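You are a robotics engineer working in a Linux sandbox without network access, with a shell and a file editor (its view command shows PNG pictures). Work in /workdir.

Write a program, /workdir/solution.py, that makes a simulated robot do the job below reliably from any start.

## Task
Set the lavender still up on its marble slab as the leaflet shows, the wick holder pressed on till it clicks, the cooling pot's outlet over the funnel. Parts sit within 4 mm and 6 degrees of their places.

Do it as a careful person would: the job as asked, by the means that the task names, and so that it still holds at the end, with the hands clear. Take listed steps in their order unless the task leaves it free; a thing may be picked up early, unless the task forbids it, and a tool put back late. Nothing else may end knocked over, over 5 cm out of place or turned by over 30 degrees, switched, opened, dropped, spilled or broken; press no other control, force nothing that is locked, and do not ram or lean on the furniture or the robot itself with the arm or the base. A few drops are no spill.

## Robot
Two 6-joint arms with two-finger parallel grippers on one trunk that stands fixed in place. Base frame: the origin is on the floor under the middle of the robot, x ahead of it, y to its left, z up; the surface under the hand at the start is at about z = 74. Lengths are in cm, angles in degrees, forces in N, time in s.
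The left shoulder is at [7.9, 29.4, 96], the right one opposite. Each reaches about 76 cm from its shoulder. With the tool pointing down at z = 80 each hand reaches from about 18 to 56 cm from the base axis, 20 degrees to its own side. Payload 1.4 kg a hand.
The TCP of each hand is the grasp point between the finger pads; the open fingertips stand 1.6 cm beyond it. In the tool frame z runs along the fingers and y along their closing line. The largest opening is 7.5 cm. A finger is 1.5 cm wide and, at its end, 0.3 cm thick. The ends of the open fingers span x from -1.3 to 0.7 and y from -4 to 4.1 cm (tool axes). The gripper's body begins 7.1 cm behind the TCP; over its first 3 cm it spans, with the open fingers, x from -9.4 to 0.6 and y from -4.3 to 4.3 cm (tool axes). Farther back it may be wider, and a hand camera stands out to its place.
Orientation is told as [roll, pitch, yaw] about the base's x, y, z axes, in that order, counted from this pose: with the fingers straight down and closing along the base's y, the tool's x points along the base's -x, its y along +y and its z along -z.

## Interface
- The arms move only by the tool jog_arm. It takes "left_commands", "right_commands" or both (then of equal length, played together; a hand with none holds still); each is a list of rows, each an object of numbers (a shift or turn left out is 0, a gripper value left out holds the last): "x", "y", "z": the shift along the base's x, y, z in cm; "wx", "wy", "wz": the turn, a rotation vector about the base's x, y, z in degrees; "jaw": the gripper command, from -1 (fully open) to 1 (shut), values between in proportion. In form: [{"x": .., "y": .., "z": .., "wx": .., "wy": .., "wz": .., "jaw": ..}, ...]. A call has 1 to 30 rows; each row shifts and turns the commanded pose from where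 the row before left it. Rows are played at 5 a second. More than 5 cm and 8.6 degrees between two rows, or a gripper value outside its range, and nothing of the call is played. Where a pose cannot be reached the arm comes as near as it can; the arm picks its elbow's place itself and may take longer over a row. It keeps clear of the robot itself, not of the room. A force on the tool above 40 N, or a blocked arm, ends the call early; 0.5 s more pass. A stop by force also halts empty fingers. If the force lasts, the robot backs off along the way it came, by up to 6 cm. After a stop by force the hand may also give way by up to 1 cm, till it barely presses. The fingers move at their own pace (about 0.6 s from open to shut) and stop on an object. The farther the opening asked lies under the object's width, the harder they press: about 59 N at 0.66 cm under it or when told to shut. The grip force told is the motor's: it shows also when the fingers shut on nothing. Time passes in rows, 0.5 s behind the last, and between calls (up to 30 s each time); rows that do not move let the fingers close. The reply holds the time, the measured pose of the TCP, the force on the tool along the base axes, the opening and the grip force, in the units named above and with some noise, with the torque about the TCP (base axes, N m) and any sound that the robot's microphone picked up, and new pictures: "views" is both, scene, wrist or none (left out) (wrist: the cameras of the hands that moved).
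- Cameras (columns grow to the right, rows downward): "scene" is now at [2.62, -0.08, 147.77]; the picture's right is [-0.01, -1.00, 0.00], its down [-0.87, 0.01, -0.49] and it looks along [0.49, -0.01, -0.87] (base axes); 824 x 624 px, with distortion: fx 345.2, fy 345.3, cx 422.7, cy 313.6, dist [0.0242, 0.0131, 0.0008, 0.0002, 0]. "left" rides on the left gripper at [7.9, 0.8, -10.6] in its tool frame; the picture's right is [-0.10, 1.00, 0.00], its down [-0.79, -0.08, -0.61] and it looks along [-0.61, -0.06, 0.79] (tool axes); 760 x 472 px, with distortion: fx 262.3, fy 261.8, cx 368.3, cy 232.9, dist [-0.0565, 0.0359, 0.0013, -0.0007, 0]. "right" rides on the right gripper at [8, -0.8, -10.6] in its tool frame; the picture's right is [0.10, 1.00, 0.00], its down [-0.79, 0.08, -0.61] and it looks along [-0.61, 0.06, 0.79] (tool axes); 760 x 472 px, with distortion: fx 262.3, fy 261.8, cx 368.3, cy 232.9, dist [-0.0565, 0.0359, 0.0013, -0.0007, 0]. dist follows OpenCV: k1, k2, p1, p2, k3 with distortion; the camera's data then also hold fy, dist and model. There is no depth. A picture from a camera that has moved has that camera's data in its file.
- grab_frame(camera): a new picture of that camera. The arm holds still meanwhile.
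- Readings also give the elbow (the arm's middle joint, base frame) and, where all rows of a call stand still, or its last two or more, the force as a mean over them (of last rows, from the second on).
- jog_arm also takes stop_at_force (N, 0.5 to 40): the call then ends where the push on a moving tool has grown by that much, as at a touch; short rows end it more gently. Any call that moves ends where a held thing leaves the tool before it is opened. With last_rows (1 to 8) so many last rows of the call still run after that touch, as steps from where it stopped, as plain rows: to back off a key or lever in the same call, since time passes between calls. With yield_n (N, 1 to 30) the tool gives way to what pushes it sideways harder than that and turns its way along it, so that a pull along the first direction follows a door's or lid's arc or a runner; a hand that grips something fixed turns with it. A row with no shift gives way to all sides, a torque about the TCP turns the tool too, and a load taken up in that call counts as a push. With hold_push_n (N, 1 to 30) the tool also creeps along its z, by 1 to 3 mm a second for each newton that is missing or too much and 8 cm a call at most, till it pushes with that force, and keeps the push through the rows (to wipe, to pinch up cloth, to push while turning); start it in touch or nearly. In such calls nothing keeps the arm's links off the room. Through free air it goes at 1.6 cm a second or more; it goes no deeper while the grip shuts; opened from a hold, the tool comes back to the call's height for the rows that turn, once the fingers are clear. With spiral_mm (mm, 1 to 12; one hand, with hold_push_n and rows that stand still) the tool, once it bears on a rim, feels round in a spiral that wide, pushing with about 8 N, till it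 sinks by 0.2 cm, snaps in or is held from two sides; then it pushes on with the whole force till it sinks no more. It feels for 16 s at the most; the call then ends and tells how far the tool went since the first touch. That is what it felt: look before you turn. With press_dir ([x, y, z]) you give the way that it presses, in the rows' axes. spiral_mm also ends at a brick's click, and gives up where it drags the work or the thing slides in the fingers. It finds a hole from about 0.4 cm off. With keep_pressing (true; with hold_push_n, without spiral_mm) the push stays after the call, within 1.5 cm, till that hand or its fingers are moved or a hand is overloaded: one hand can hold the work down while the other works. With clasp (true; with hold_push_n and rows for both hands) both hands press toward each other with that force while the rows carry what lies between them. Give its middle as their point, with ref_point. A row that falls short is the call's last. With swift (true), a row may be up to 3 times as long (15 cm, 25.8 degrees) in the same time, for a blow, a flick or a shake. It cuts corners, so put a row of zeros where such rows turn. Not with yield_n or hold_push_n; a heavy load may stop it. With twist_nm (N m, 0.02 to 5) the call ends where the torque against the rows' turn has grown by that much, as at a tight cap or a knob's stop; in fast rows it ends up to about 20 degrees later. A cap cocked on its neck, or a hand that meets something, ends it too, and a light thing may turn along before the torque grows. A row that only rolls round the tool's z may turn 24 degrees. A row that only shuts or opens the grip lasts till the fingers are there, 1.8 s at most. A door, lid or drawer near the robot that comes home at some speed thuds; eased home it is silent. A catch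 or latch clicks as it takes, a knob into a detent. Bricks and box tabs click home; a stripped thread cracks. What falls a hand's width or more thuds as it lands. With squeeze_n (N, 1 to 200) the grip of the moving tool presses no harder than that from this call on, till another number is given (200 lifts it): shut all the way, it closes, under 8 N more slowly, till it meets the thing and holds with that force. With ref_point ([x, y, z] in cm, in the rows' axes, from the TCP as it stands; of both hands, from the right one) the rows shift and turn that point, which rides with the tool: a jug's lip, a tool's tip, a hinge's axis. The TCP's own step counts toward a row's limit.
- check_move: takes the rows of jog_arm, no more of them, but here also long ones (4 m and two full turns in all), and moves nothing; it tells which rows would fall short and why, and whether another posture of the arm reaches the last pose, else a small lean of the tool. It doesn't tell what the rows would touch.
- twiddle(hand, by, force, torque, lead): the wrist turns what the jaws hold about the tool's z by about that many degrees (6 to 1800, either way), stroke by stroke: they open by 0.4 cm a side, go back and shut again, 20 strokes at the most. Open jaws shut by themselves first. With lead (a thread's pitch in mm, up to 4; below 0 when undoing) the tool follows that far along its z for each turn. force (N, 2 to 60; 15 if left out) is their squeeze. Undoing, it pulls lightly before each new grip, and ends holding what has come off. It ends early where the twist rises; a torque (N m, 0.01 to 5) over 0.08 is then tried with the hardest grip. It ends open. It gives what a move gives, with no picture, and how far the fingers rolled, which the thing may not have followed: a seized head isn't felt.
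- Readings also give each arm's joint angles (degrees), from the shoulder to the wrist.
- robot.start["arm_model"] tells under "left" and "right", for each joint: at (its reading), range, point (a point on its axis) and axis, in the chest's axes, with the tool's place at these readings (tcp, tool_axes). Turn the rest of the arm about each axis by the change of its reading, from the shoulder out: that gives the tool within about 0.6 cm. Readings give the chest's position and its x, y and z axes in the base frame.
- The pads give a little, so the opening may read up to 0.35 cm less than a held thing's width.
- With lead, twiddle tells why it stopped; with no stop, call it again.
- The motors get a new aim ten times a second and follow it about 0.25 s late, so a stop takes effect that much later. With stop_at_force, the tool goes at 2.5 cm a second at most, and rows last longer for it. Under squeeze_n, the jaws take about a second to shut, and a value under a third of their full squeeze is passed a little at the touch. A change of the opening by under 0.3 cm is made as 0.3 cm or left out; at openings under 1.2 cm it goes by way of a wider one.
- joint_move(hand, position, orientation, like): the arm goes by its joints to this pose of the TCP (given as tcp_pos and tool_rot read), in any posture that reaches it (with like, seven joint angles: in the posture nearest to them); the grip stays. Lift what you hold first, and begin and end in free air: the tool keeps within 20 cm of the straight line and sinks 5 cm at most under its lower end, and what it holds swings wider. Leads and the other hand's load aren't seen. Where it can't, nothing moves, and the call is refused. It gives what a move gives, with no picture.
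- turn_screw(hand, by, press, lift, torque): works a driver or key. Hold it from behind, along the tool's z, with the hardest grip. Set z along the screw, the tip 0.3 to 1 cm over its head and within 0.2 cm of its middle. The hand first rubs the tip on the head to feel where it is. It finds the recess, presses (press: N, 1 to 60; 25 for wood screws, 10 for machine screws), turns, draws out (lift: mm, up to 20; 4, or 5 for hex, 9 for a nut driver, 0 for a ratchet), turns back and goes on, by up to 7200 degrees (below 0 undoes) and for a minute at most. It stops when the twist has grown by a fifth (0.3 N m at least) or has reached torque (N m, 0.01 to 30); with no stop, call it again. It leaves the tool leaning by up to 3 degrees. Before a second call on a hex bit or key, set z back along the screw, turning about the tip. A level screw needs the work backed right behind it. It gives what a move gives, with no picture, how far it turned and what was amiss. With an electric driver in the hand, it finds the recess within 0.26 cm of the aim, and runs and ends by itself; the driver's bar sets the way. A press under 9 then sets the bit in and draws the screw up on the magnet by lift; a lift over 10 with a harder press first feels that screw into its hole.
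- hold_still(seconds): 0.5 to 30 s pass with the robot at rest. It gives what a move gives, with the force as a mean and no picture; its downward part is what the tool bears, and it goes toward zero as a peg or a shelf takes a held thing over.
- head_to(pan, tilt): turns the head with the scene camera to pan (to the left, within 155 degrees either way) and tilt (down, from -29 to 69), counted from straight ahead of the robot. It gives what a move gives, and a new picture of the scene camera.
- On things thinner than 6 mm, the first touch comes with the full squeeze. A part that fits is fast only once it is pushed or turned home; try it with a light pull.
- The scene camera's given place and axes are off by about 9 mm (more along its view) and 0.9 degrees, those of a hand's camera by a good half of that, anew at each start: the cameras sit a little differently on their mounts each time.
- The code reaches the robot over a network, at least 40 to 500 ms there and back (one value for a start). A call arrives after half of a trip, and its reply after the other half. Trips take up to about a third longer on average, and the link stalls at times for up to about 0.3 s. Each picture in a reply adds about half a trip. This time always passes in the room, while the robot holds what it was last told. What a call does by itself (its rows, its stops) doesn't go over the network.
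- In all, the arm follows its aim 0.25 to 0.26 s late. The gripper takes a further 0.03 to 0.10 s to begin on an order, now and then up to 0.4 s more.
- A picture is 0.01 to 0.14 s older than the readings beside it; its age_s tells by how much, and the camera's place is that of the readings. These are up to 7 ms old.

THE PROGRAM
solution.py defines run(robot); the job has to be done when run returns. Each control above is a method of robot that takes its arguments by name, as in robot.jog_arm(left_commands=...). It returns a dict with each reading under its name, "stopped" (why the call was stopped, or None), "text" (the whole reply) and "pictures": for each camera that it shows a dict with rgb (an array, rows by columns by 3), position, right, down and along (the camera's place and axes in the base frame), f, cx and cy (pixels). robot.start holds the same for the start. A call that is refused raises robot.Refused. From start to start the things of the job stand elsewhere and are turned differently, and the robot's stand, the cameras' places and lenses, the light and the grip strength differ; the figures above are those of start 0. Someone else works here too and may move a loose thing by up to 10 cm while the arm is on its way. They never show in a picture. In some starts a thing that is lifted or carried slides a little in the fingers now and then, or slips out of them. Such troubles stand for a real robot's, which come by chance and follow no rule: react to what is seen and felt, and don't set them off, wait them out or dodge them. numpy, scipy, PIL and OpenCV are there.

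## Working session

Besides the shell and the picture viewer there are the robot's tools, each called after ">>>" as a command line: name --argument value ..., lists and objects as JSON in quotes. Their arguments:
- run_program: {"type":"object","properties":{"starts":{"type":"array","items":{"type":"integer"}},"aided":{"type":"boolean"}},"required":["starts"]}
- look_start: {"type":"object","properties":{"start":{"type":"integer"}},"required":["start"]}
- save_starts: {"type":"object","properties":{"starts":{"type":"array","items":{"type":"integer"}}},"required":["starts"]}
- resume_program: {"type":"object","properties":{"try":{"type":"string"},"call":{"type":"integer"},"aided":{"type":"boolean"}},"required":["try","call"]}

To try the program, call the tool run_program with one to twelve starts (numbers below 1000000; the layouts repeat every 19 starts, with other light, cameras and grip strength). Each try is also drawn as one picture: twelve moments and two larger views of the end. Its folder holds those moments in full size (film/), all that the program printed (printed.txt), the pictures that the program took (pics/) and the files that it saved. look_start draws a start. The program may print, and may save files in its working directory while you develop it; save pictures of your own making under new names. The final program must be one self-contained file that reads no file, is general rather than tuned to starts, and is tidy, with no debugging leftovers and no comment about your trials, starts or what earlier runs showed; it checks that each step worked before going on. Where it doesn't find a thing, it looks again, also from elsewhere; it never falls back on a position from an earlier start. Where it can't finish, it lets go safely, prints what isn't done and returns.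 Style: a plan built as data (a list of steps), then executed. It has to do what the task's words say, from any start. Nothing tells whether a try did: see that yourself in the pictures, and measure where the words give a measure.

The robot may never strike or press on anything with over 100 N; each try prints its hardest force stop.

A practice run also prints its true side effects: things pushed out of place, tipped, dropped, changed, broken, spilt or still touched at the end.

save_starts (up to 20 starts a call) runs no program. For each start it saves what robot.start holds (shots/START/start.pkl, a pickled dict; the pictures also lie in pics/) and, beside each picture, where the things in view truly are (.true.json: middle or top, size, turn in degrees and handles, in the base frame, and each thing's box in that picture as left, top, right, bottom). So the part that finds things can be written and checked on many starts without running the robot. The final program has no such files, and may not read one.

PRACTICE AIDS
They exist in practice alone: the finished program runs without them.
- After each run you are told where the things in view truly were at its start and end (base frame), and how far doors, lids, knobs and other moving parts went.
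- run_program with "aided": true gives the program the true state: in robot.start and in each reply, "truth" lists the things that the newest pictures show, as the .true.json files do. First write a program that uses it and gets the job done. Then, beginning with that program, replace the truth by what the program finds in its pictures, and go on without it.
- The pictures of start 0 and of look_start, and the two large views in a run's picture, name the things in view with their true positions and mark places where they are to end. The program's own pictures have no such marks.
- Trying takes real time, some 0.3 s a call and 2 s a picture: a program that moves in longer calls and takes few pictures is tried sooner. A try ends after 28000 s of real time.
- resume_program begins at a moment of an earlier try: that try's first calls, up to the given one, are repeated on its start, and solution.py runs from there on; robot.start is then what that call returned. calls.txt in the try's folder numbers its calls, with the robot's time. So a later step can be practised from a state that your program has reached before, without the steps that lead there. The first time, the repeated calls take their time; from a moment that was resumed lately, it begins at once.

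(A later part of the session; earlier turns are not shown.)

>>> resume_program --try "010_start1" --call 44

```text
start 1: the program ran to its end; ended at 163 s after 19 calls; force stops 0; side effects: hs burner is still touched; hs wick is still touched; picture: runs/011_start1/film.png
truly, at the start (base frame, cm): marble slab middle [43.8, -0.4, 75.0], turned -162.0 degrees; spirit burner middle [53.5, 33.5, 75.6], turned 15.0 degrees; iron trivet middle [33.1, 21.4, 76.9], turned 118.0 degrees; copper boiler middle [47.2, 22.1, 77.7], turned -84.0 degrees; copper column middle [45.0, 47.6, 76.8], turned 82.0 degrees; lavender sieve middle [44.0, 37.1, 77.0], turned -63.0 degrees; onion dome middle [66.6, 27.6, 77.3], turned 28.0 degrees; scent flask middle [44.5, -19.9, 76.5], turned -41.0 degrees; little funnel middle [55.4, -15.8, 75.4], turned -117.0 degrees; walnut pedestal middle [44.9, -35.1, 77.5], turned 31.0 degrees; cooling pot middle [32.3, -41.9, 77.7], turned 27.0 degrees; cooling coil middle [33.3, -20.9, 79.2], turned -58.0 degrees; swan neck pipe middle [60.8, -40.4, 79.4], turned -103.0 degrees; still thermometer middle [58.6, -22.8, 75.1], turned -125.0 degrees; wick holder middle [27.7, 39.4, 74.9], turned 93.0 degrees; pipe holder middle [58.3, -39.8, 77.2], turned -103.0 degrees
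truly, at the end (base frame, cm): marble slab middle [43.8, -0.4, 75.0], turned -162.0 degrees; spirit burner middle [52.7, 2.3, 77.0], turned -28.0 degrees; iron trivet middle [33.1, 21.4, 76.9], turned 118.0 degrees; copper boiler middle [47.2, 22.1, 77.7], turned -84.0 degrees; copper column middle [45.0, 47.6, 76.8], turned 82.0 degrees; onion dome middle [66.6, 27.6, 77.3], turned 28.0 degrees; scent flask middle [44.5, -19.9, 76.5], turned -41.0 degrees; little funnel middle [55.4, -15.8, 75.4], turned -117.0 degrees; walnut pedestal middle [44.9, -35.1, 77.5], turned 31.0 degrees; cooling pot middle [32.3, -41.9, 77.7], turned 27.0 degrees; cooling coil middle [33.3, -20.9, 79.2], turned -58.0 degrees; swan neck pipe middle [60.8, -40.4, 79.4], turned -103.0 degrees; still thermometer middle [58.6, -22.8, 75.1], turned -125.0 degrees; wick holder middle [52.8, 2.3, 78.7], turned 118.0 degrees; leaflet middle [77.8, -2.7, 87.3], turned -101.0 degrees; pipe holder middle [58.3, -39.8, 77.2], turned -103.0 degrees
[-0.33  4.06  1.6  -0.88 -0.89  0.84] [52.28, 2.41, 80.14] [-1.18  0.   10.89] [0.12, 0.05, 0.0] False
[-0.29  5.82  2.34  0.11 -0.81  0.61] [52.24, 2.43, 79.91] [-1.94  0.7  15.92] [0.08, 0.06, -0.04] False
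[-0.3   7.61  3.14  1.02 -0.81  0.6 ] [52.2, 2.44, 79.73] [-3.26  1.63 20.13] [0.13, 0.06, 0.0] False
[ 1.08  7.52  3.32  0.93 -1.31  0.59] [52.01, 2.05, 79.73] [-3.19  4.64 20.74] [0.04, 0.06, -0.04] False
[-1.2   7.4   3.36  0.95  1.62 -0.11] [52.37, 2.66, 79.67] [-5.25  0.58 20.24] [0.1, 0.03, -0.06] False
[ 0.36  8.9   3.23  1.49  1.61 -0.14] [52.16, 2.31, 79.21] [-6.08  3.75 24.2 ] [0.08, 0.03, -0.03] True
[ 0.34  5.14  3.18  1.5   1.54 -0.07] [52.2, 2.29, 79.4] [-0.67  0.52 17.16] [0.09, 0.0, -0.03] False
[ 0.23  7.68  3.48  3.34  1.33 -0.07] [52.13, 2.29, 79.22] [-3.03  1.93 21.76] [0.04, 0.05, -0.01] False
[ 0.22  6.65  2.09  0.67  1.24 -0.09] [52.22, 2.25, 79.34] [-8.8   5.04 17.86] [-0.06, -0.19, 0.0] False
[ 0.23  6.6   4.11  4.49  1.24 -0.09] [52.16, 2.29, 79.29] [-0.27  0.18 19.5 ] [0.0, -0.1, -0.02] False
[ 0.19  7.1   2.98 -2.07  1.21 -0.11] [52.22, 2.22, 79.31] [-3.53  2.14 22.63] [0.2, 0.08, 0.0] False
[-0.23  7.06  3.06  1.75  3.81 -0.3 ] [52.34, 2.49, 79.28] [-4.51  1.68 19.66] [-0.25, 0.12, -0.08] False
[ 0.12  7.09  2.94  1.86 -3.58  0.09] [52.12, 2.15, 79.28] [-3.83  3.04 19.33] [0.32, -0.13, 0.16] False
[0.14 7.1  2.92 1.89 0.39 2.19] [52.18, 2.23, 79.28] [-4.04  3.15 20.46] [0.22, -0.19, -0.18] False
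[-0.01  7.02  3.11  1.7   0.87 -2.37] [52.25, 2.35, 79.27] [-5.59  2.57 19.93] [-0.25, 0.09, 0.15] False
[0.02 7.06 3.02 1.78 0.58 1.15] [52.24, 2.35, 79.27] [-4.57  3.87 19.15] [-0.03, 0.05, -0.13] False
[0.02 8.8  4.03 2.44 0.64 1.06] [52.19, 2.35, 79.12] [-4.47  2.89 24.05] [0.0, 0.05, -0.1] False
[ 0.03 10.03  4.85  2.89  0.7   0.98] [51.85, 2.54, 78.39] [-2.95  2.37 28.58] [0.04, 0.07, -0.08] False
the left arm was stopped: stopped in row 3 (left hand): the arm was blocked (hand on something outside); the commanded pose is now the measured one
```

```bash
cd /workdir; ls; ls dev dev/src runs; wc -l dev/src/*.py; cat dev/build.sh; cat dev/src/0*.py dev/src/10_geometry.py dev/src/20_arm.py
```

```text
dev
pics
runs
shots
solution.py
start0
dev:
__pycache__
build.sh
bund.py
cal1.pkl
cmd.pkl
dp.pkl
eh.pkl
ey.pkl
ey2.pkl
fake.py
feas.py
fing.py
heads.py
kb.py
kin0.py
kit0.txt
kit1.txt
kit2.txt
kit3.txt
kit4.txt
kit5.txt
kit6.txt
kit7.txt
kitfit.py
kp.py
lay.py
lens.py
lg.py
lib0.py
lib1.py
logger.py
mask_0_left.npy
mask_0_right.npy
mask_10_left.npy
mask_10_right.npy
mask_3_left.npy
mask_3_right.npy
mk5.py
mk9.py
ov.py
side.py
sideplan.pkl
sideplan.py
src
stiff.py
still.py
sv.py
t.py
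t2.py
t3.py
v1.py
v5.pkl
v9.pkl
vis0.py

dev/src:
10_geometry.py
20_arm.py
30_kit.py
40_sight.py
42_fit.py
45_find.py
50_belief.py
55_scene.py
60_control.py
70_plan.py
72_grips.py
80_job.py

runs:
002_start1
003_start0
004_start4
005_start0
006_start0
006_start10
006_start3
007_start0
007_start10
007_start3
008_start19
008_start20
008_start21
008_start22
008_start23
008_start24
008_start25
008_start26
008_start27
008_start28
009_start0
009_start19
009_start20
009_start3
010_start0
010_start1
010_start3
010_start4
011_start1
  280 dev/src/10_geometry.py
  116 dev/src/20_arm.py
  156 dev/src/30_kit.py
  221 dev/src/40_sight.py
   88 dev/src/42_fit.py
  110 dev/src/45_find.py
  131 dev/src/50_belief.py
   84 dev/src/55_scene.py
  125 dev/src/60_control.py
   95 dev/src/70_plan.py
   86 dev/src/72_grips.py
  185 dev/src/80_job.py
 1677 total
#!/bin/bash
cd /workdir/dev; cat src/*.py > still.py
"""Sets the lavender still up on its marble slab, step by step as the leaflet shows.

The head camera finds the parts by colour and outline. The hand cameras then fit the edges of
the parts' shapes; a Kalman filter turns these fits into the poses of the parts and into the
errors of the arms and cameras. Every part is gripped, carried along a checked route, lined up
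with its seat by sight, set down and looked at again before the next one is begun.

Lengths are in cm. Poses are 4 x 4 matrices, joint angles are in degrees.
"""
from dataclasses import dataclass, replace
from functools import cached_property
from itertools import islice, product

import cv2
import numpy as np
from numpy.lib.stride_tricks import sliding_window_view
from scipy.linalg import block_diag
from scipy.ndimage import gaussian_filter1d, map_coordinates
from scipy.optimize import linear_sum_assignment
from scipy.sparse.csgraph import dijkstra
from scipy.spatial.transform import Rotation

TABLE = 74.0
UP = np.array([0.0, 0.0, 1.0])


class Trouble(Exception):
    """An action did not work; the step may be tried again."""


# ------------------------------------------------------------------------------ rigid motions

def norm(v):
    return np.sqrt(np.sum(np.square(v), axis=-1))


def unit(v):
    return v / (norm(v)[..., None] + 1e-12)


def skew(v):
    return np.array([[0, -v[2], v[1]], [v[2], 0, -v[0]], [-v[1], v[0], 0]], float)


def rotation(vector):
    return cv2.Rodrigues(np.asarray(vector, float))[0]


def rotation_vector(matrix):
    return Rotation.from_matrix(matrix).as_rotvec()


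def pose(at=(0, 0, 0), axes=np.eye(3)):
    at = np.asarray(at, float)
    result = np.zeros(np.broadcast_shapes(at.shape[:-1], axes.shape[:-2]) + (4, 4))
    result[..., :3, :3], result[..., :3, 3], result[..., 3, 3] = axes, at, 1
    return result


def about(axis, degrees):
    """Rotation matrices about one axis, for one angle or many."""
    angle, k = np.radians(degrees)[..., None, None], skew(axis)
    return np.eye(3) + np.sin(angle) * k + (1 - np.cos(angle)) * (k @ k)


def standing(at, yaw=0.0):
    return pose(at, about(UP, yaw))


def raised(frames, height):
    result = frames + np.zeros(np.shape(height) + (4, 4))
    result[..., 2, 3] += height
    return result


def apply(frame, points):
    return points @ np.swapaxes(frame[..., :3, :3], -1, -2) + frame[..., None, :3, 3]


def local(frame, points):
    return (points - frame[:3, 3]) @ frame[:3, :3]


def nudged(frame, motion):
    """The frame shifted by motion[:3] and turned by motion[3:] about its own origin."""
    return pose(frame[:3, 3] + motion[:3], rotation(motion[3:]) @ frame[:3, :3])


def motion_between(start, end):
    return np.r_[end[:3, 3] - start[:3, 3], rotation_vector(end[:3, :3] @ start[:3, :3].T)]


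def carried(lever):
    """Maps the small motion of a point of a rigid body to that of a point a lever further."""
    result = np.eye(6)
    result[:3, 3:] = -skew(lever)
    return result


def heading(vector):
    return np.degrees(np.arctan2(vector[..., 1], vector[..., 0]))


def lean(frame):
    return np.degrees(np.arccos(np.clip(frame[..., 2, 2], -1, 1)))


def wrapped(angle, period=360.0):
    return (angle + period / 2) % period - period / 2


# ------------------------------------------------------------------------------------- shapes

AT_FOOT = 0.3
GRAZING = 0.7


class Lathe:
    """A body of revolution. Its profile runs anticlockwise through (r, z) or (r, z, weight).

    The weight tells how well the crease at that corner shows in pictures; unless it is given,
    only sharp corners show. Outlines always show, but shadows blur them at the foot.
    """
    CELL, BORDER = 0.1, 11.0

    def __init__(self, paint, profile, frame=np.eye(4), clarity=1.0):
        self.paint, self.frame, self.clarity = paint, frame, clarity
        self.rz = np.array([corner[:2] for corner in profile], float)
        self.run = np.diff(self.rz, axis=0)
        self.normal = unit(self.run[:, ::-1] * [1, -1])
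        around = np.vstack([self.normal[-1], self.normal, self.normal[0]])
        sharp = np.sum(around[:-1] * around[1:], axis=1) < 0.5
        self.crease = np.array([c[2] if len(c) > 2 else s for c, s in zip(profile, sharp)], float)
        self.floor = self.rz[:, 1].min() - self.BORDER
        self.field = None

    def edges(self, eye, gap):
        """Points, directions and weights of the creases and outlines that face the eye."""
        reach, azimuth = np.hypot(eye[0], eye[1]), np.arctan2(eye[1], eye[0])
        level = np.sum(self.normal * (self.rz[:-1] - [0, eye[2]]), axis=1)
        rows = [np.zeros((0, 7))]
        for i, (r, z) in enumerate(self.rz[:-1]):
            if r > 0 and self.crease[i] >= 0:
                count = max(12, int(2 * np.pi * r / gap))
                a = (np.arange(count) + 0.5) * 2 * np.pi / count
                before, after = (self.normal[j, 0] * reach * np.cos(a) > level[j] for j in (i - 1, i))
                weight = ((before ^ after) + (before & after) * self.crease[i]) * (1 if z else AT_FOOT)
                cos, sin = np.cos(a + azimuth), np.sin(a + azimuth)
                rows.append(np.c_[r * cos, r * sin, z + 0 * a, -sin, cos, 0 * a, weight])
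            if abs(level[i]) < self.normal[i, 0] * reach:
                count = max(1, round(norm(self.run[i]) / gap))
                rs, zs = (self.rz[i] + (np.arange(count)[:, None] + 0.5) / count * self.run[i]).T
                dr, dz = unit(self.run[i])
                for a in azimuth + np.array([1, -1]) * np.arccos(level[i] / (self.normal[i, 0] * reach)):
                    tail = np.tile([dr * np.cos(a), dr * np.sin(a), dz, GRAZING], (count, 1))
                    rows.append(np.c_[rs * np.cos(a), rs * np.sin(a), zs, tail])
        return np.vstack(rows)

    def hides(self, points, eye):
        ray, length = unit(eye - points), norm(eye - points)[:, None]
        rise = np.where(abs(self.run[:, 1]) < 1e-4, 1e-4, self.run[:, 1])
        slope = self.run[:, 0] / rise
        r0, r1 = self.rz[:-1, 0] + slope * (points[:, 2:] - self.rz[:-1, 1]), slope * ray[:, 2:]
        a = np.sum(ray[:, :2] ** 2, axis=1)[:, None] - r1 * r1 + 1e-12
        b = np.sum(points[:, :2] * ray[:, :2], axis=1)[:, None] - r0 * r1
        square = b * b - a * (np.sum(points[:, :2] ** 2, axis=1)[:, None] - r0 * r0)
        hit = np.zeros(len(points), bool)
        for sign in (1, -1):
            t = (sign * np.sqrt(np.maximum(square, 0)) - b) / a
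            share = (points[:, 2:] + t * ray[:, 2:] - self.rz[:-1, 1]) / rise
            hit |= ((square > 1e-7) & (t > 0.06) & (t < length) & (share >= 0) & (share <= 1)).any(1)
        return hit

    def distance(self, points):
        if self.field is None:
            corners = (self.rz - [0, self.floor]) / self.CELL
            inside = np.zeros(np.ceil(corners.max(0) + self.BORDER / self.CELL).astype(int)[::-1], np.uint8)
            cv2.fillPoly(inside, [np.round(corners * 16).astype(np.int32)], 1, shift=4)
            self.field = self.CELL * (cv2.distanceTransform(1 - inside, cv2.DIST_L2, 0)
                                      - cv2.distanceTransform(inside, cv2.DIST_L2, 0))
        cells = np.array([points[:, 2] - self.floor, norm(points[:, :2])]) / self.CELL
        return map_coordinates(self.field, cells, order=1, mode="nearest")

    def skin(self, gap):
        """Points spread over the surface."""
        rows = []
        for corner, run in zip(self.rz, self.run):
            count = int(norm(run) / gap) + 1
            for r, z in corner + (np.arange(count)[:, None] + 0.5) / count * run:
                a = np.linspace(0, 2 * np.pi, int(2 * np.pi * r / gap) + 3, endpoint=False) + 7 * z
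                rows.append(np.c_[r * np.cos(a), r * np.sin(a), z + 0 * a])
        return np.vstack(rows)


def rod(paint, start, end, radius):
    run = np.subtract(end, start, dtype=float)
    axis = np.cross(UP, run)
    frame = pose(start, rotation(unit(axis + [1e-9, 0, 0]) * np.arctan2(norm(axis), run[2])))
    return Lathe(paint, [(0, 0), (radius, 0, -1), (radius, norm(run), -1), (0, norm(run))], frame)


def tube(paint, bends, radius):
    return [rod(paint, (a[0], 0, a[1]), (b[0], 0, b[1]), radius) for a, b in zip(bends, bends[1:])]


def ring(paint, inner, outer, low, high, x=0.0, crease=1.0, clarity=1.0):
    corners = [(inner, low), (outer, low), (outer, high), (inner, high), (inner, low)]
    return Lathe(paint, [(r, z, crease) for r, z in corners], pose((x, 0, 0)), clarity)


class Block:
    """A box between two corners."""

    def __init__(self, paint, low, high, frame=np.eye(4), crease=1.0, clarity=1.0):
        self.paint, self.frame, self.crease, self.clarity = paint, frame, crease, clarity
        self.low, self.high = np.array(low, float), np.array(high, float)

    def edges(self, eye, gap):
        rows = []
        faces = ((self.low, eye < self.low), (self.high, eye > self.high))
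        for axis, (first, first_shows), (second, second_shows) in product(range(3), faces, faces):
            start, direction = self.low.copy(), np.eye(3)[axis]
            start[axis - 1], start[axis - 2] = first[axis - 1], second[axis - 2]
            length = (self.high - self.low)[axis]
            count = int(length / gap) + 1
            points = start + (np.arange(count)[:, None] + 0.5) / count * length * direction
            weight = (0, 1, self.crease)[int(first_shows[axis - 1]) + int(second_shows[axis - 2])]
            rows.append(np.c_[points, np.tile(np.r_[direction, weight * (1 if start[2] else AT_FOOT)], (count, 1))])
        return np.vstack(rows)

    def hides(self, points, eye):
        ray = eye - points + 1e-9
        a, b = (self.low + 0.02 - points) / ray, (self.high - 0.02 - points) / ray
        enter, leave = np.minimum(a, b).max(1), np.maximum(a, b).min(1)
        return (enter < leave) & (leave > 0) & (enter < 1)

    def distance(self, points):
        beyond = np.maximum(self.low - points, points - self.high)
        return norm(np.maximum(beyond, 0)) + np.minimum(beyond.max(1), 0)

    def skin(self, gap):
        ticks = [np.linspace(a, b, int((b - a) / gap) + 2) for a, b in zip(self.low, self.high)]
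        points = np.array(list(product(*ticks)))
        return points[self.distance(points) > -1e-6]


class Part:
    """A rigid thing made of shapes, with the ways in which it may be gripped.

    Its origin lies under its upright axis. Turning it about that axis by `period` degrees
    changes nothing; 0 stands for a round part. It is found by its `paint` around the point
    `mark`, and it goes into its seat by its `feet`.
    """

    def __init__(self, paint, shapes, grips=(), period=0, feet=((0, 0, 0),), mark=None):
        self.paint, self.shapes, self.grips, self.period = paint, shapes, grips, period
        self.feet = np.array(feet, float)
        self.skin = np.vstack([apply(shape.frame, shape.skin(1.5)) for shape in shapes])
        self.height = self.skin[:, 2].max()
        self.middle = (self.skin.min(0) + self.skin.max(0)) / 2
        self.radius = norm(self.skin - self.middle).max()
        self.mark = self.middle if mark is None else np.array(mark, float)

    def edges(self, eye, gap):
        rows = []
        for shape in self.shapes:
            found = shape.edges(local(shape.frame, eye), gap)
            rows.append(np.c_[apply(shape.frame, found[:, :3]), found[:, 3:6] @ shape.frame[:3, :3].T,
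                              found[:, 6] * shape.clarity])
        rows = np.vstack(rows)
        rows = rows[rows[:, 6] > 0.01]
        return rows[~self.hides(rows[:, :3], eye)]

    def hides(self, points, eye):
        return np.any([s.hides(local(s.frame, points), local(s.frame, eye)) for s in self.shapes], axis=0)

    def distance(self, points):
        return np.min([s.distance(local(s.frame, points)) for s in self.shapes], axis=0)


# ---------------------------------------------------------------------------------- arm model

SIDES = {"left": 1, "right": -1}
JOINT_LOW = np.array([-143, -83, 25, -84, 8, -113])
JOINT_HIGH = np.array([168, 113, 165, 84, 172, 113])
STRAIGHT_AHEAD = np.array([0, 0, 90, 0, 90, 0])
POINTING_DOWN = np.diag([-1.0, 1.0, -1.0])
WIDEST = 7.5
PAD = np.array([-0.2, 0, 0.9])
MOUNTS = {"left": pose((7.95, 0.78, -10.59), rotation((-0.4964, -0.5471, 1.6018))),
          "right": pose((7.97, -0.76, -10.58), rotation((-0.5333, -0.4837, 1.4157)))}
# One finger's outline as its camera sees it: x, y outward from the pad, z in the tool frame.
FINGER = np.array([(-4.8, 0.02, -4.2), (-1.6, 0, 0.47), (-0.52, 0, 1.58), (0.48, 0, 1.56),
                   (0.57, 0.21, 1.49), (0.6, 0.68, -1.24), (0.58, 1.89, -4.07)])


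def aim(azimuth, pitch):
    """Tool axes with a level closing line, leaning by pitch from straight down toward azimuth."""
    return about(UP, azimuth) @ about((0, -1, 0), pitch) @ POINTING_DOWN


def finger_spheres():
    rows = []
    for z in (1.45, 0.95, 0.3, -0.5, -1.4, -2.4, -3.5, -4.7, -6.0):
        radius = np.interp(z, (-6.0, -4.1, -1.3, 1.5), (1.5, 1.05, 0.42, 0.15))
        front, back = 0.7 - radius, np.interp(z, (-6.5, 0.4, 1.6), (-8.3, -1.5, -0.4)) + radius
        count = int((front - back) / max(0.6, 1.5 * radius)) + 2
        rows += [(x, radius, z, radius) for x in np.linspace(front, back, count)]
    return np.array(rows)


class Linkage:
    """The nominal kinematics of one arm, and spheres that fill its links."""

    def __init__(self, hand):
        self.side = side = SIDES[hand]
        self.base = np.array([6, 30 * side, 96.0])
        self.pivots = self.base + [(0, 0, 0), (2, 0, 0), (2, 0, 26.4), (26.5, 0, 32.4), (33.9, 0, 32.4), (33.9, 0, 32.4)]
        self.axes = np.array([(0, 0, -side), (0, 1, 0), (0, 1, 0), (0, 1, 0), (0, 0, side), (-side, 0, 0)], float)
        self.tip = pose(self.base + (50.53, 0, 28), np.array([[0, 0, 1], [0, 1, 0], [-1, 0, 0.0]]))
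        self.limbs = [(1, [(2, 0, z, 5) for z in (8, 14, 20)] + [(2, 0, 26.4, 6.5)]),
                      (2, [(x, 0, 32.4, 4.2) for x in (4, 9, 14, 18, 22, 26.5)]),
                      (3, [(33.9, 0, 39.4, 4.7), (30, 0, 36, 3)]),
                      (4, [(33.9, 0, 32.4, 4.0)])]
        camera = apply(MOUNTS[hand], np.array(list(product((-0.5, 0.5), (-0.5, 0.5), (-1.55, -0.55)))))
        stalk = np.linspace(camera.mean(0), (-2, 0, -13.5), 8)[1:]
        body = [(x, y, -8.4, 1.9) for x in (-1, -4.4, -7.8) for y in (-2.9, 0, 2.9)]
        self.hand = np.array(body + [(-4.4, 0, -11, 3.4), (-4.4, 0, -13.8, 3.4)]
                             + [(*point, 0.62) for point in np.vstack([camera, stalk])])
        self.finger = finger_spheres()
        self.limb_count = sum(len(rows) for _, rows in self.limbs)

    def frames(self, joints):
        """How each link has moved from the straight-ahead posture."""
        result, frame = [], np.eye(4)
        for pivot, axis, angle in zip(self.pivots, self.axes, np.moveaxis(joints - STRAIGHT_AHEAD, -1, 0)):
            turn = about(axis, angle)
            frame = frame @ pose(pivot - turn @ pivot, turn)
            result.append(frame)
        return result

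    def tool(self, joints):
        return self.frames(joints)[-1] @ self.tip

    def jacobian(self, joints, point):
        """The motion of a point that rides with the tool, for each degree of each joint."""
        frames = np.array(self.frames(joints))
        axes = np.einsum("jab,jb->ja", frames[:, :3, :3], self.axes)
        pivots = apply(frames, self.pivots[:, None])[:, 0]
        return np.radians(np.c_[np.cross(axes, point - pivots), axes].T)

    def weight_moments(self, joints):
        """The torque of the arm's own weight on each joint, in N m."""
        frames = self.frames(joints)
        links = ((1, (2, 0, 13), 14), (2, (14, 0, 30), 10), (3, (32, 0, 35), 4.5), (4, (34, 0, 32), 4), (5, (42, 0, 31.5), 7))
        return sum(-weight / 100 * np.degrees(self.jacobian(joints, apply(frames[k], self.base + at)[0])[2])
                   * (np.arange(6) <= k) for k, at, weight in links)

    def solve(self, tools):
        """The joint angles for tool poses; NaN where they are out of reach."""
        x, z = tools[..., :3, 0], tools[..., :3, 2]
        wrist = tools[..., :3, 3] - 16.63 * z - 4.4 * x - self.base
        azimuth = heading(wrist)
        axes = about(UP, -azimuth) @ tools[..., :3, :3]
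        swing = np.degrees(np.arcsin(np.clip(axes[..., 1, 2], -1, 1)))
        dip = np.arctan2(-axes[..., 2, 2], axes[..., 0, 2])
        rest = about(UP, -swing) @ about((0, 1, 0), -np.degrees(dip)) @ axes
        roll = np.degrees(np.arctan2(rest[..., 1, 0], -rest[..., 2, 0]))
        out, up = norm(wrist[..., :2]) - 2 - 7.4 * np.cos(dip), wrist[..., 2] + 7.4 * np.sin(dip)
        upper, lower = 26.4, np.hypot(24.5, 6)
        cosine = (out ** 2 + up ** 2 - upper ** 2 - lower ** 2) / (2 * upper * lower)
        bend = np.arccos(np.where(abs(cosine) <= 1, cosine, np.nan))
        shoulder = np.degrees(np.arctan2(out, up) - np.arctan2(lower * np.sin(bend), upper + lower * np.cos(bend)))
        elbow = np.degrees(bend + np.arctan2(6, 24.5))
        return np.stack([-self.side * azimuth, shoulder, elbow, np.degrees(dip) - shoulder - elbow + 90,
                         90 + self.side * swing, -self.side * roll], axis=-1)

    def spheres(self, joints, opening, load=np.zeros((0, 3))):
        """Centres and radii: first the fingers, then a load given in the tool frame, hand, arm."""
        frames = self.frames(joints)
        finger = self.finger + [0, opening / 2, 0, 0]
        riding = np.vstack([finger, finger * [1, -1, 1, 1], np.c_[load, np.zeros(len(load))], self.hand])
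        groups = [(frames[-1] @ self.tip, riding)]
        groups += [(frames[link], np.array(rows) + np.r_[self.base, 0]) for link, rows in self.limbs]
        return (np.concatenate([apply(frame, rows[:, :3]) for frame, rows in groups], axis=-2),
                np.concatenate([rows[:, 3] for _, rows in groups]))


def joint_room(joints):
    """Degrees left to the nearest joint limit; negative where a pose is out of reach."""
    return np.nan_to_num(np.minimum(joints - JOINT_LOW, JOINT_HIGH - joints).min(-1), nan=-1)


LINKAGES = {hand: Linkage(hand) for hand in SIDES}

cat: 'dev/src/0*.py': No such file or directory
```

```bash
cd /workdir/dev; cat src/30_kit.py src/40_sight.py
```

```text
# ------------------------------------------------------------------------------------ the kit

@dataclass(frozen=True)
class Grip:
    """A grip across an upright band: its width, and how far down the fingertips reach.

    A pinch on a wall lies `beside` the part's axis by the wall's radius.
    """
    width: float
    tips: float
    beside: float = 0.0
    squeeze: float = 30.0
    steepest: float = 75.0

    @property
    def opening(self):
        return min(self.width + 2.0, WIDEST)

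    def tools(self, azimuths, pitches):
        """Tool poses in the part's frame."""
        axes, tilt = aim(azimuths, pitches), np.radians(pitches)
        height = self.tips + 0.68 * np.cos(tilt) + np.maximum(0.68 * np.sin(tilt), -0.32 * np.sin(tilt))
        return pose(height[..., None] * UP + axes @ ((0, self.beside, 0) - PAD), axes)


def wall_grips(width, tips, radius):
    return [Grip(width, tips, side * radius, squeeze=60, steepest=50) for side in (1, -1)]


KIT = {
    "slab": Part("white", [
        Block("white", (-15.48, -6.78, 0), (15.48, 6.78, 1.34), crease=0.6),
        ring("brass", 2.42, 3.58, 1.34, 2, x=-9.3, crease=0.6),
        ring("brass", 2.97, 3.21, 1.34, 2, x=4.2, crease=0.6),
        ring("brass", 2.28, 2.51, 1.34, 2, x=11.43, crease=0.6),
    ], period=360),
    "burner": Part("brass", [
        Lathe("brass", [(0, 0), (2.05, 0), (2.2, 0.15), (2.2, 2.07, 1), (1.78, 2.4), (0.6, 2.4, 0.5),
                        (0.6, 3.08), (0.48, 3.2, 0.4), (0, 3.2)]),
    ], [Grip(4.4, 1.05)]),
    "wick holder": Part("grey", [
        Lathe("steel", [(0, 0), (1.05, 0), (1.05, 1.3), (0, 1.3)]),
        ring("grey", 0, 1.05, 1.28, 1.3, clarity=0),
        Lathe("white", [(0, 1.3), (0.34, 1.3, 0.3), (0.34, 1.9), (0, 1.9)]),
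    ], [Grip(2.1, 0.35, squeeze=60)]),
    "trivet": Part("black", [
        *(ring("black", 3.85, 4.25, low, low + 0.97, crease=0.15) for low in (0, 4.83)),
        *(Block("black", (3.88, -0.68, 0.97), (4.17, 0.68, 4.83), standing((0, 0, 0), yaw), crease=0)
          for yaw in (45, 135, 225, 315)),
    ], wall_grips(0.42, 4.4, 4.03), period=90),
    "boiler": Part("copper", [
        Lathe("copper", [(0, 0), (3.65, 0), (3.65, 0.72, 0), (4.45, 0.72, 0), (4.98, 2.1), (4.98, 3.1),
                         (4.19, 4.63), (2.93, 5.58, 1), (2.93, 7.4), (2.67, 7.4, 1), (2.56, 7.1),
                         (2.56, 0.7, 0), (0, 0.7)]),
    ], [Grip(5.86, 5.95, squeeze=40)]),
    "column": Part("copper", [
        Lathe("copper", [(1.87, 0, 0), (2.38, 0), (2.38, 1.16, 0), (2.9, 1.16), (2.9, 5.7), (2.65, 5.7, 1),
                         (2.56, 5.4), (2.56, 1.4, 0), (1.87, 1.4, 0), (1.87, 0, 0)]),
    ], [Grip(5.8, 3.7)]),
    "sieve": Part("purple", [
        Lathe("steel", [(0, 0), (2.4, 0), (2.4, 2.8), (0.3, 2.8, 0), (0.3, 4.6, 0), (0.65, 4.6), (0.65, 6), (0, 6)]),
        ring("purple", 0.4, 2.1, 2.8, 2.9, clarity=0),
    ], [Grip(1.3, 4.7)]),
    "dome": Part("copper", [
        Lathe("copper", [(0, 0), (2.39, 0), (2.39, 0.92, 0), (2.87, 0.92, 0), (3.44, 1.9), (3.44, 2.76),
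                         (2.54, 3.93), (1.16, 4.99, 1), (1.16, 6.6), (0.89, 6.6, 0.3), (0.71, 6.4, 1),
                         (0.71, 5, 0), (0, 5)]),
    ], [Grip(2.32, 5.25)]),
    "flask": Part("blue", [
        Lathe("blue", [(0, 0), (2.1, 0), (2.1, 2.39, 0.7), (0.94, 3.52, 0.3), (0.94, 5), (0.72, 5, 0.5),
                       (0.6, 4.85), (0.6, 3, 0), (0, 3)]),
    ], [Grip(1.88, 3.75, squeeze=22)]),
    "funnel": Part("white", [
        Lathe("white", [(0, 0), (0.42, 0), (0.55, 0.22), (0.55, 0.92), (1.8, 2.1, 1), (1.8, 2.9),
                        (1.47, 2.9), (1.47, 2.11, 0.5), (0.15, 1.1), (0, 1.1)]),
    ], [Grip(3.6, 1.7, squeeze=22)]),
    "pedestal": Part("walnut", [
        Lathe("walnut", [(0, 0), (2.8, 0), (2.8, 0.92, 0.7), (1.59, 2.16, 0.3), (1.59, 4.4), (2.8, 5.6, 1),
                         (2.8, 7), (2.24, 7, 0.3), (2.08, 6.8, 0.7), (2.08, 6.41, 0.5), (0, 6.41)]),
    ], [Grip(5.6, 5.4)]),
    "pot": Part("copper", [
        Lathe("copper", [(0, 0), (1.9, 0), (1.9, 0.58, 0), (3.41, 0.58), (3.41, 7.2), (3.52, 7.5), (3.2, 7.5, 1),
                         (3.13, 7.2), (3.13, 1, 0), (0, 1)]),
        *tube("brass", [(3.3, 1.92), (6.9, 1.72), (7.2, 1.45), (7.21, 1)], 0.3),
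    ], wall_grips(0.35, 5.7, 3.25), period=360, mark=(0, 0, 3.8)),
    "coil": Part("copper", [
        Lathe("brass", [(0, 0), (3, 0), (3, 0.31, 0.5), (0, 0.31)]),
        ring("copper", 1.6, 2.45, 0.31, 6.2, clarity=0),
        rod("brass", (0, 0, 6.2), (0, 0, 8.42), 0.48),
        Lathe("brass", [(0, 8.42), (1.14, 8.42), (1.14, 10.5), (0.88, 10.5, 0.3), (0.71, 10.29, 1),
                        (0.71, 9, 0), (0, 9)]),
    ], [Grip(2.28, 8.6)]),
    "pipe": Part("copper", [
        Lathe("brass", [(0, 4.7), (0.57, 4.7), (0.57, 5.88, 0), (1.05, 5.88, 0.3), (1.05, 6.26), (0.78, 6.26, 0),
                        (0.78, 9.5), (0.48, 9.5, 0.5), (0.48, 8.2, 0), (0, 8.2)]),
        Lathe("brass", [(0, 0), (0.57, 0), (0.57, 1.18, 0), (1.05, 1.18, 0.3), (1.05, 1.7), (0, 1.7)],
              pose((13.5, 0, 0))),
        *tube("copper", [(0.3, 7.16), (4.52, 7.9), (10.36, 6.19), (13.11, 4.69), (13.56, 3.78), (13.5, 1.7)], 0.53),
    ], [Grip(1.56, 7.0, squeeze=60), Grip(1.56, 8.15, squeeze=60)], period=360, feet=[(0, 0, 4.7), (13.5, 0, 0)]),
    "thermometer": Part("white", [
        Lathe("steel", [(0, 0), (0.36, 0), (0.36, 1.2, 0), (1.5, 1.2), (1.5, 2.3), (0, 2.3)]),
        Lathe("white", [(0, 2.29), (1.35, 2.29, -1), (1.35, 2.31), (0, 2.31)], clarity=0.5),
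    ], [Grip(3.0, 1.0, squeeze=22)]),
    "pipe rest": Part("wood", [
        Block("wood", (-2.25, -7.02, 0), (15.78, 2.0, 1.76), crease=0.5),
        Lathe("wood", [(0, 1.76), (1.27, 1.76, 0), (1.27, 6.48), (0, 6.48)]),
    ], period=360, mark=(6.75, -2.5, 1.76)),
    "leaflet": Part("white", [
        Block("white", (-21, 0, 0.1), (21, 0.3, 30.6), pose(axes=about((1, 0, 0), -29.0))),
        Block("card", (-17, 10, 0), (17, 19.3, 14), clarity=0),
    ], period=360, mark=(0, 3, 5)),
}


@dataclass(frozen=True)
class Step:
    """Puts a part on its seat, a point in the frame of what it stands on, `depth` deep in it.

    On its way down it has to come `over` things of that height. A part with a second foot
    has that `also` in another part. `turn` is its yaw against the slab, the pipe rest or, on
    the bare table, the robot.
    """
    part: str
    onto: str
    seat: tuple
    depth: float
    over: float = 0.0
    clicks: bool = False
    also: str = ""
    turn: float = 0.0

    @property
    def approach(self):
        """The height above the seat from which the part goes straight down."""
        return max(self.depth, self.over) + 2.0


PLAN = [
    Step("burner", "slab", (-9.3, 0, 1.36), 0.64),
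    Step("wick holder", "burner", (0, 0, 2.4), 0.8, clicks=True),
    Step("trivet", "slab", (-9.3, 0, 1.36), 0.64, over=4.3),
    Step("boiler", "trivet", (0, 0, 5.08), 0.72),
    Step("column", "boiler", (0, 0, 6.24), 1.16),
    Step("sieve", "column", (0, 0, 1.4), 4.3),
    Step("dome", "column", (0, 0, 4.78), 0.92, over=2.6),
    Step("flask", "slab", (11.43, 0, 1.36), 0.64),
    Step("funnel", "flask", (0, 0, 3.95), 1.05),
    Step("pedestal", "slab", (4.2, 0, 1.36), 0.64),
    Step("pot", "pedestal", (0, 0, 6.42), 0.58),
    Step("coil", "pot", (0, 0, 1.1), 6.4),
    Step("pipe", "dome", (0, 0, 0.72), 1.2, also="coil"),
    Step("thermometer", "pipe", (0, 0, 8.3), 1.2),
]
PIPE_AT_REST = Step("pipe", "pipe rest", (0, 0, 0.6), 1.2)

# ----------------------------------------------------------------------------------- pictures

DIRECTIONS = 8
CLEAR_EDGE = 0.035
REACH = 60
MARGINS = ((0, 0), (REACH, REACH), (REACH, REACH))
PAINTS = ["table", "white", "grey", "black", "blue", "purple", "wood", "copper", "brass", "walnut"]


class View:
    """One picture, with its lens and the pose of its camera (x right, y down, z along)."""

    def __init__(self, picture):
        self.rgb, self.dist = picture["rgb"], np.array(picture["dist"], float)
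        self.focal = np.array([picture["f"], picture["fy"]])
        self.centre = np.array([picture["cx"], picture["cy"]])
        axes = np.array([picture["right"], picture["down"], picture["along"]]).T
        self.eye = pose(picture["position"], Rotation.from_matrix(axes).as_matrix())
        self.tones = cv2.GaussianBlur(np.sqrt(self.rgb.astype(np.float32) / 255 + 0.02), (0, 0), 0.7)
        self.free = np.pad(np.ones(np.subtract(self.rgb.shape[:2], 6), np.uint8), 3)

    def pixels(self, points):
        seen = local(self.eye, points)
        x, y = np.moveaxis(seen[..., :2] / np.maximum(seen[..., 2:], 0.5), -1, 0)
        k1, k2, p1, p2, _ = self.dist
        r = np.minimum(x * x + y * y, 6)
        gain = 1 + k1 * r + k2 * r * r + 2 * p1 * y + 2 * p2 * x
        return np.stack([x * gain + p2 * r, y * gain + p1 * r], -1) * self.focal + self.centre

    def rays(self, pixels):
        plane = (np.reshape(pixels, (-1, 1, 2)) - self.centre) / self.focal
        plane = cv2.undistortPointsIter(plane, np.eye(3), self.dist, None, None, (3, 30, 1e-8))[:, 0]
        return unit(np.c_[plane, np.ones(len(plane))]) @ self.eye[:3, :3].T

    def meeting(self, pixels, height):
        """Where the rays through pixels meet a level plane."""
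        rays = self.rays(pixels)
        return self.eye[:3, 3] + rays * ((height - self.eye[2, 3]) / np.minimum(rays[:, 2], -1e-3))[:, None]

    def sample(self, image, pixels):
        if not len(pixels):
            return np.zeros(pixels.shape[:-1] + image.shape[2:])
        values = cv2.remap(image, pixels.reshape(len(pixels), -1, 2).astype(np.float32), None, cv2.INTER_LINEAR)
        return values.reshape(pixels.shape[:-1] + image.shape[2:])

    def shows(self, points):
        inside = self.sample(self.free, self.pixels(points)) > 0
        return inside & (local(self.eye, points)[:, 2] > 3)

    def mask_fingers(self, tool, opening):
        outline = np.vstack([FINGER, (0.6, 3.4, -6.3), (0.6, 3.4, -8), (-4.8, 0, -8)]) + [0, opening / 2, 0]
        covered = np.zeros_like(self.free)
        for side in (1, -1):
            cv2.fillPoly(covered, [np.round(self.pixels(apply(tool, outline * [1, side, 1]))).astype(np.int32)], 1)
        covered[335:] = 1
        self.free[cv2.dilate(covered, np.ones((9, 9), np.uint8)) > 0] = 0

    def mask_spheres(self, centres, radii):
        depths = local(self.eye, centres)[:, 2]
        ahead = depths > np.maximum(0.4 * norm(centres - self.eye[:3, 3]), 5)
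        for pixel, radius in zip(self.pixels(centres[ahead]), ((1.2 * radii + 2) * self.focal[0] / depths)[ahead]):
            cv2.circle(self.free, tuple(int(p) for p in pixel), int(radius), 0, -1)

    def peaks(self, pixels, normals, reach):
        """Offsets and strengths of the edges that cross the lines along the normals."""
        steps = np.arange(-2 * reach - 3, 2 * reach + 4) / 2
        lines = pixels[:, None] + steps[:, None] * normals[:, None]
        beside = 1.2 * normals[:, None, ::-1] * [1, -1]
        tones = sum(self.sample(self.tones, lines + k * beside) for k in (-1, 0, 1)) / 3
        slope = norm(tones[:, 2:] - tones[:, :-2])
        left, middle, right = slope[:, :-2], slope[:, 1:-1], slope[:, 2:]
        peak = (middle > left) & (middle >= right) & (self.sample(self.free, lines[:, 2:-2]) > 0)
        return steps[2:-2] + peak * (left - right) / np.minimum(left - 2 * middle + right, -1e-9) / 4, middle * peak

    @cached_property
    def ridges(self):
        """For each of several directions, where edges run across it, less the clutter about."""
        dx, dy = (cv2.Sobel(self.tones, -1, *order, scale=0.25) for order in ((1, 0), (0, 1)))
        xx, xy, yy = (cv2.transform(a * b, np.ones((1, 3))) for a, b in ((dx, dx), (dx, dy), (dy, dy)))
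        layers = []
        for angle in np.arange(DIRECTIONS) * np.pi / DIRECTIONS:
            cos, sin = float(np.cos(angle)), float(np.sin(angle))
            across = np.maximum(cos * cos * xx + 2 * cos * sin * xy + sin * sin * yy, 0)
            ridge = np.minimum(np.sqrt(across) * (across / (xx + yy + 1e-6)) ** 2 / 0.07, 1) * self.free
            layers.append(cv2.GaussianBlur(ridge, (0, 0), 0.9) - 0.7 * cv2.blur(ridge, (13, 13)))
        return np.pad(layers, MARGINS)

    @cached_property
    def paints(self):
        """For each paint, how much each pixel looks like it, judged against the table top."""
        logs = np.log(cv2.GaussianBlur(self.rgb.astype(np.float32), (0, 0), 0.7) + 8)
        spots = np.array(list(product(range(28, 75, 2), range(-46, 47, 2), [TABLE])))
        spots = spots[self.shows(spots)]
        samples = self.sample(logs, self.pixels(spots)) if len(spots) else logs[::20, ::20].reshape(-1, 3)
        warmth = samples[:, 0] - samples[:, 2]
        red, green, blue = cv2.split(logs - np.median(samples[warmth <= np.percentile(warmth, 70)], axis=0))
        warm, leaf, light = red - blue, green - (red + blue) / 2, (red + green + blue) / 3
        metal, yellow = ramp(warm, 0.5, 1.1), leaf / np.maximum(warm, 0.5)
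        pale = ramp(warm, 0.06, 0.22) * ramp(warm, 0.7, 0.5)
        looks = {"table": ramp(abs(warm), 0.25, 0.12) * ramp(abs(leaf), 0.12, 0.06) * ramp(light, -0.9, -0.6),
                 "white": pale * ramp(light, -0.25, 0.15),
                 "grey": pale * ramp(light, -0.7, -0.4) * ramp(light, 0.55, 0.3),
                 "black": ramp(light, -0.6, -1.0) * ramp(abs(warm), 0.7, 0.45),
                 "blue": ramp(warm, -0.3, -0.65),
                 "purple": ramp(leaf, -0.12, -0.3) * ramp(warm, 0.6, 0.3),
                 "wood": ramp(warm, 0.42, 0.6) * ramp(warm, 1.3, 1.0) * ramp(light, -0.6, -0.2),
                 "copper": metal * ramp(yellow, 0.28, 0.17),
                 "brass": metal * ramp(yellow, 0.1, 0.2),
                 "walnut": metal * ramp(abs(yellow - 0.13), 0.16, 0.07) * ramp(light, -0.2, -0.5)}
        return np.pad([looks[paint] * self.free for paint in PAINTS], MARGINS)

    def paint(self, name):
        return self.paints[PAINTS.index(name), REACH:-REACH, REACH:-REACH]


def first(row):
    return row[0]


def ramp(values, zero, one):
    return np.clip((values - zero) / (one - zero), 0, 1)


def slide(stack, layers, pixels, weights, reach):
    """The weighted sum of a stack's layers at pixels, for every shift of them up to reach."""
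    columns, rows = np.round(pixels).astype(int).T + REACH - reach
    windows = sliding_window_view(stack, (2 * reach + 1,) * 2, axis=(1, 2))[layers, rows, columns]
    return np.tensordot(weights.astype(np.float32), windows, 1)


def summits(score, count):
    """The shifts at the highest local peaks of a score, with their heights."""
    rows, columns = np.nonzero(score == cv2.dilate(score, np.ones((3, 3), np.uint8)))
    best = np.argsort(-score[rows, columns])[:count]
    return np.c_[columns, rows][best] - len(score) // 2, score[rows, columns][best]


def paint_score(view, part, frame, reach, others=()):
    """How well the colours inside and around a part's outline suit it, for every shift."""
    eye, corners = view.eye[:3, 3], view.pixels(apply(frame, part.skin))
    low, size = corners.min(0), np.ptp(corners, axis=0)
    step = np.sqrt(size.prod()) / 20 + 0.1
    grid = np.stack(np.meshgrid(*[np.arange(a - 4 * step, a + b + 4 * step, step) for a, b in zip(low, size)]), -1)
    pixels = grid.reshape(-1, 2)
    rays, distance = view.rays(pixels), norm(apply(frame, part.middle)[0] - eye)
    usable = view.sample(view.free, pixels) > 0
    for other, place in others:
        usable &= ~other.hides(local(place, eye + rays * distance), local(place, eye))
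    paints = np.full(len(pixels), "", object)
    for shape in part.shapes:
        place = frame @ shape.frame
        paints[shape.hides(local(place, eye + rays * (distance + part.radius)), local(place, eye))] = shape.paint
    covered = (paints != "").astype(np.uint8).reshape(grid.shape[:2])
    around = usable & (cv2.dilate(covered, np.ones((7, 7), np.uint8)) > cv2.dilate(covered, None)).ravel()
    paints[around] = part.paint
    inside = usable & np.isin(paints, PAINTS) & ~around
    weights = (inside / max(inside.sum(), 1) - around / max(around.sum(), 1))[inside | around]
    layers = np.array([PAINTS.index(paint) for paint in paints[inside | around]], int)
    return slide(view.paints, layers, pixels[inside | around], weights, reach)


class Outline:
    """The edges of a part that a view ought to show."""

    def __init__(self, view, part, frame, others=()):
        self.eye = local(frame, view.eye[:3, 3])
        self.gap = np.clip(4 * norm(self.eye - part.middle) / view.focal[0], part.radius / 25, 0.8)
        rows = part.edges(self.eye, self.gap)
        points = apply(frame, rows[:, :3])
        keep = view.shows(points)
        for other, place in others:
            sight = unit(view.eye[:3, 3] - points)
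            near = keep & (norm(np.cross(apply(place, other.middle) - points, sight)) < other.radius)
            if near.any():
                keep[near] = ~other.hides(local(place, points[near]), local(place, view.eye[:3, 3]))
        self.view, self.rows, self.weights = view, rows[keep], rows[keep, 6]
        self.share = self.weights.sum() / (rows[:, 6].sum() + 1e-9)
        self.enough = self.weights.sum() > (8 if self.share > 0.3 else 30)

    def middle(self, frame):
        return apply(frame, np.average(self.rows[:, :3], 0, self.weights))[0]

    def drawn(self, frame):
        """Pixels, their normals, and how far the body's motions move them along these."""
        points = apply(frame, self.rows[:, :3])
        pixels = self.view.pixels(points)
        slopes = (self.view.pixels(points[:, None] + 1e-3 * np.eye(3)) - pixels[:, None]) * 1e3
        along = unit(np.einsum("na,nab->nb", self.rows[:, 3:6] @ frame[:3, :3].T, slopes))
        normals = along[:, ::-1] * [1, -1]
        pull = np.einsum("nab,nb->na", slopes, normals)
        return pixels, normals, np.c_[pull, np.cross(points - frame[:3, 3], pull)]

    def overlap(self, frame, reach):
        """How well the outline lies on the picture's edges, for every shift up to reach."""
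        pixels, normals, _ = self.drawn(frame)
        layers = np.round(heading(normals) / 180 * DIRECTIONS).astype(int) % DIRECTIONS
        return slide(self.view.ridges, layers, pixels, self.weights / self.weights.sum(), reach)


def nearest_edges(offsets, strengths, expected, width):
    merit = np.minimum(strengths, 2 * CLEAR_EDGE) * np.exp(-0.5 * ((offsets - expected[:, None]) / width) ** 2)
    best = np.arange(len(merit)), merit.argmax(1)
    return offsets[best], np.minimum(strengths[best] / CLEAR_EDGE, 1) ** 2


def settle(outline, frame, expected, stiffness, widths):
    """Pulls an outline onto the edges near it, against springs toward the expected pose."""
    for width in widths:
        pixels, normals, jacobian = outline.drawn(frame)
        offsets, strengths = outline.view.peaks(pixels, normals, int(2 * width + 2))
        step, strain = np.zeros(6), motion_between(expected, frame)
        for _ in range(4):
            found, clear = nearest_edges(offsets, strengths, jacobian @ step, width)
            trust = outline.weights * clear / (1 + ((found - jacobian @ step) / (0.6 * width)) ** 2) ** 2
            information = (jacobian.T * trust) @ jacobian / width ** 2
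            pull = (jacobian.T * trust) @ found / width ** 2
            step = np.linalg.solve(information + stiffness, pull - stiffness @ strain)
        frame = nudged(frame, step)
    return frame, information, trust.sum() / outline.weights.sum()
```

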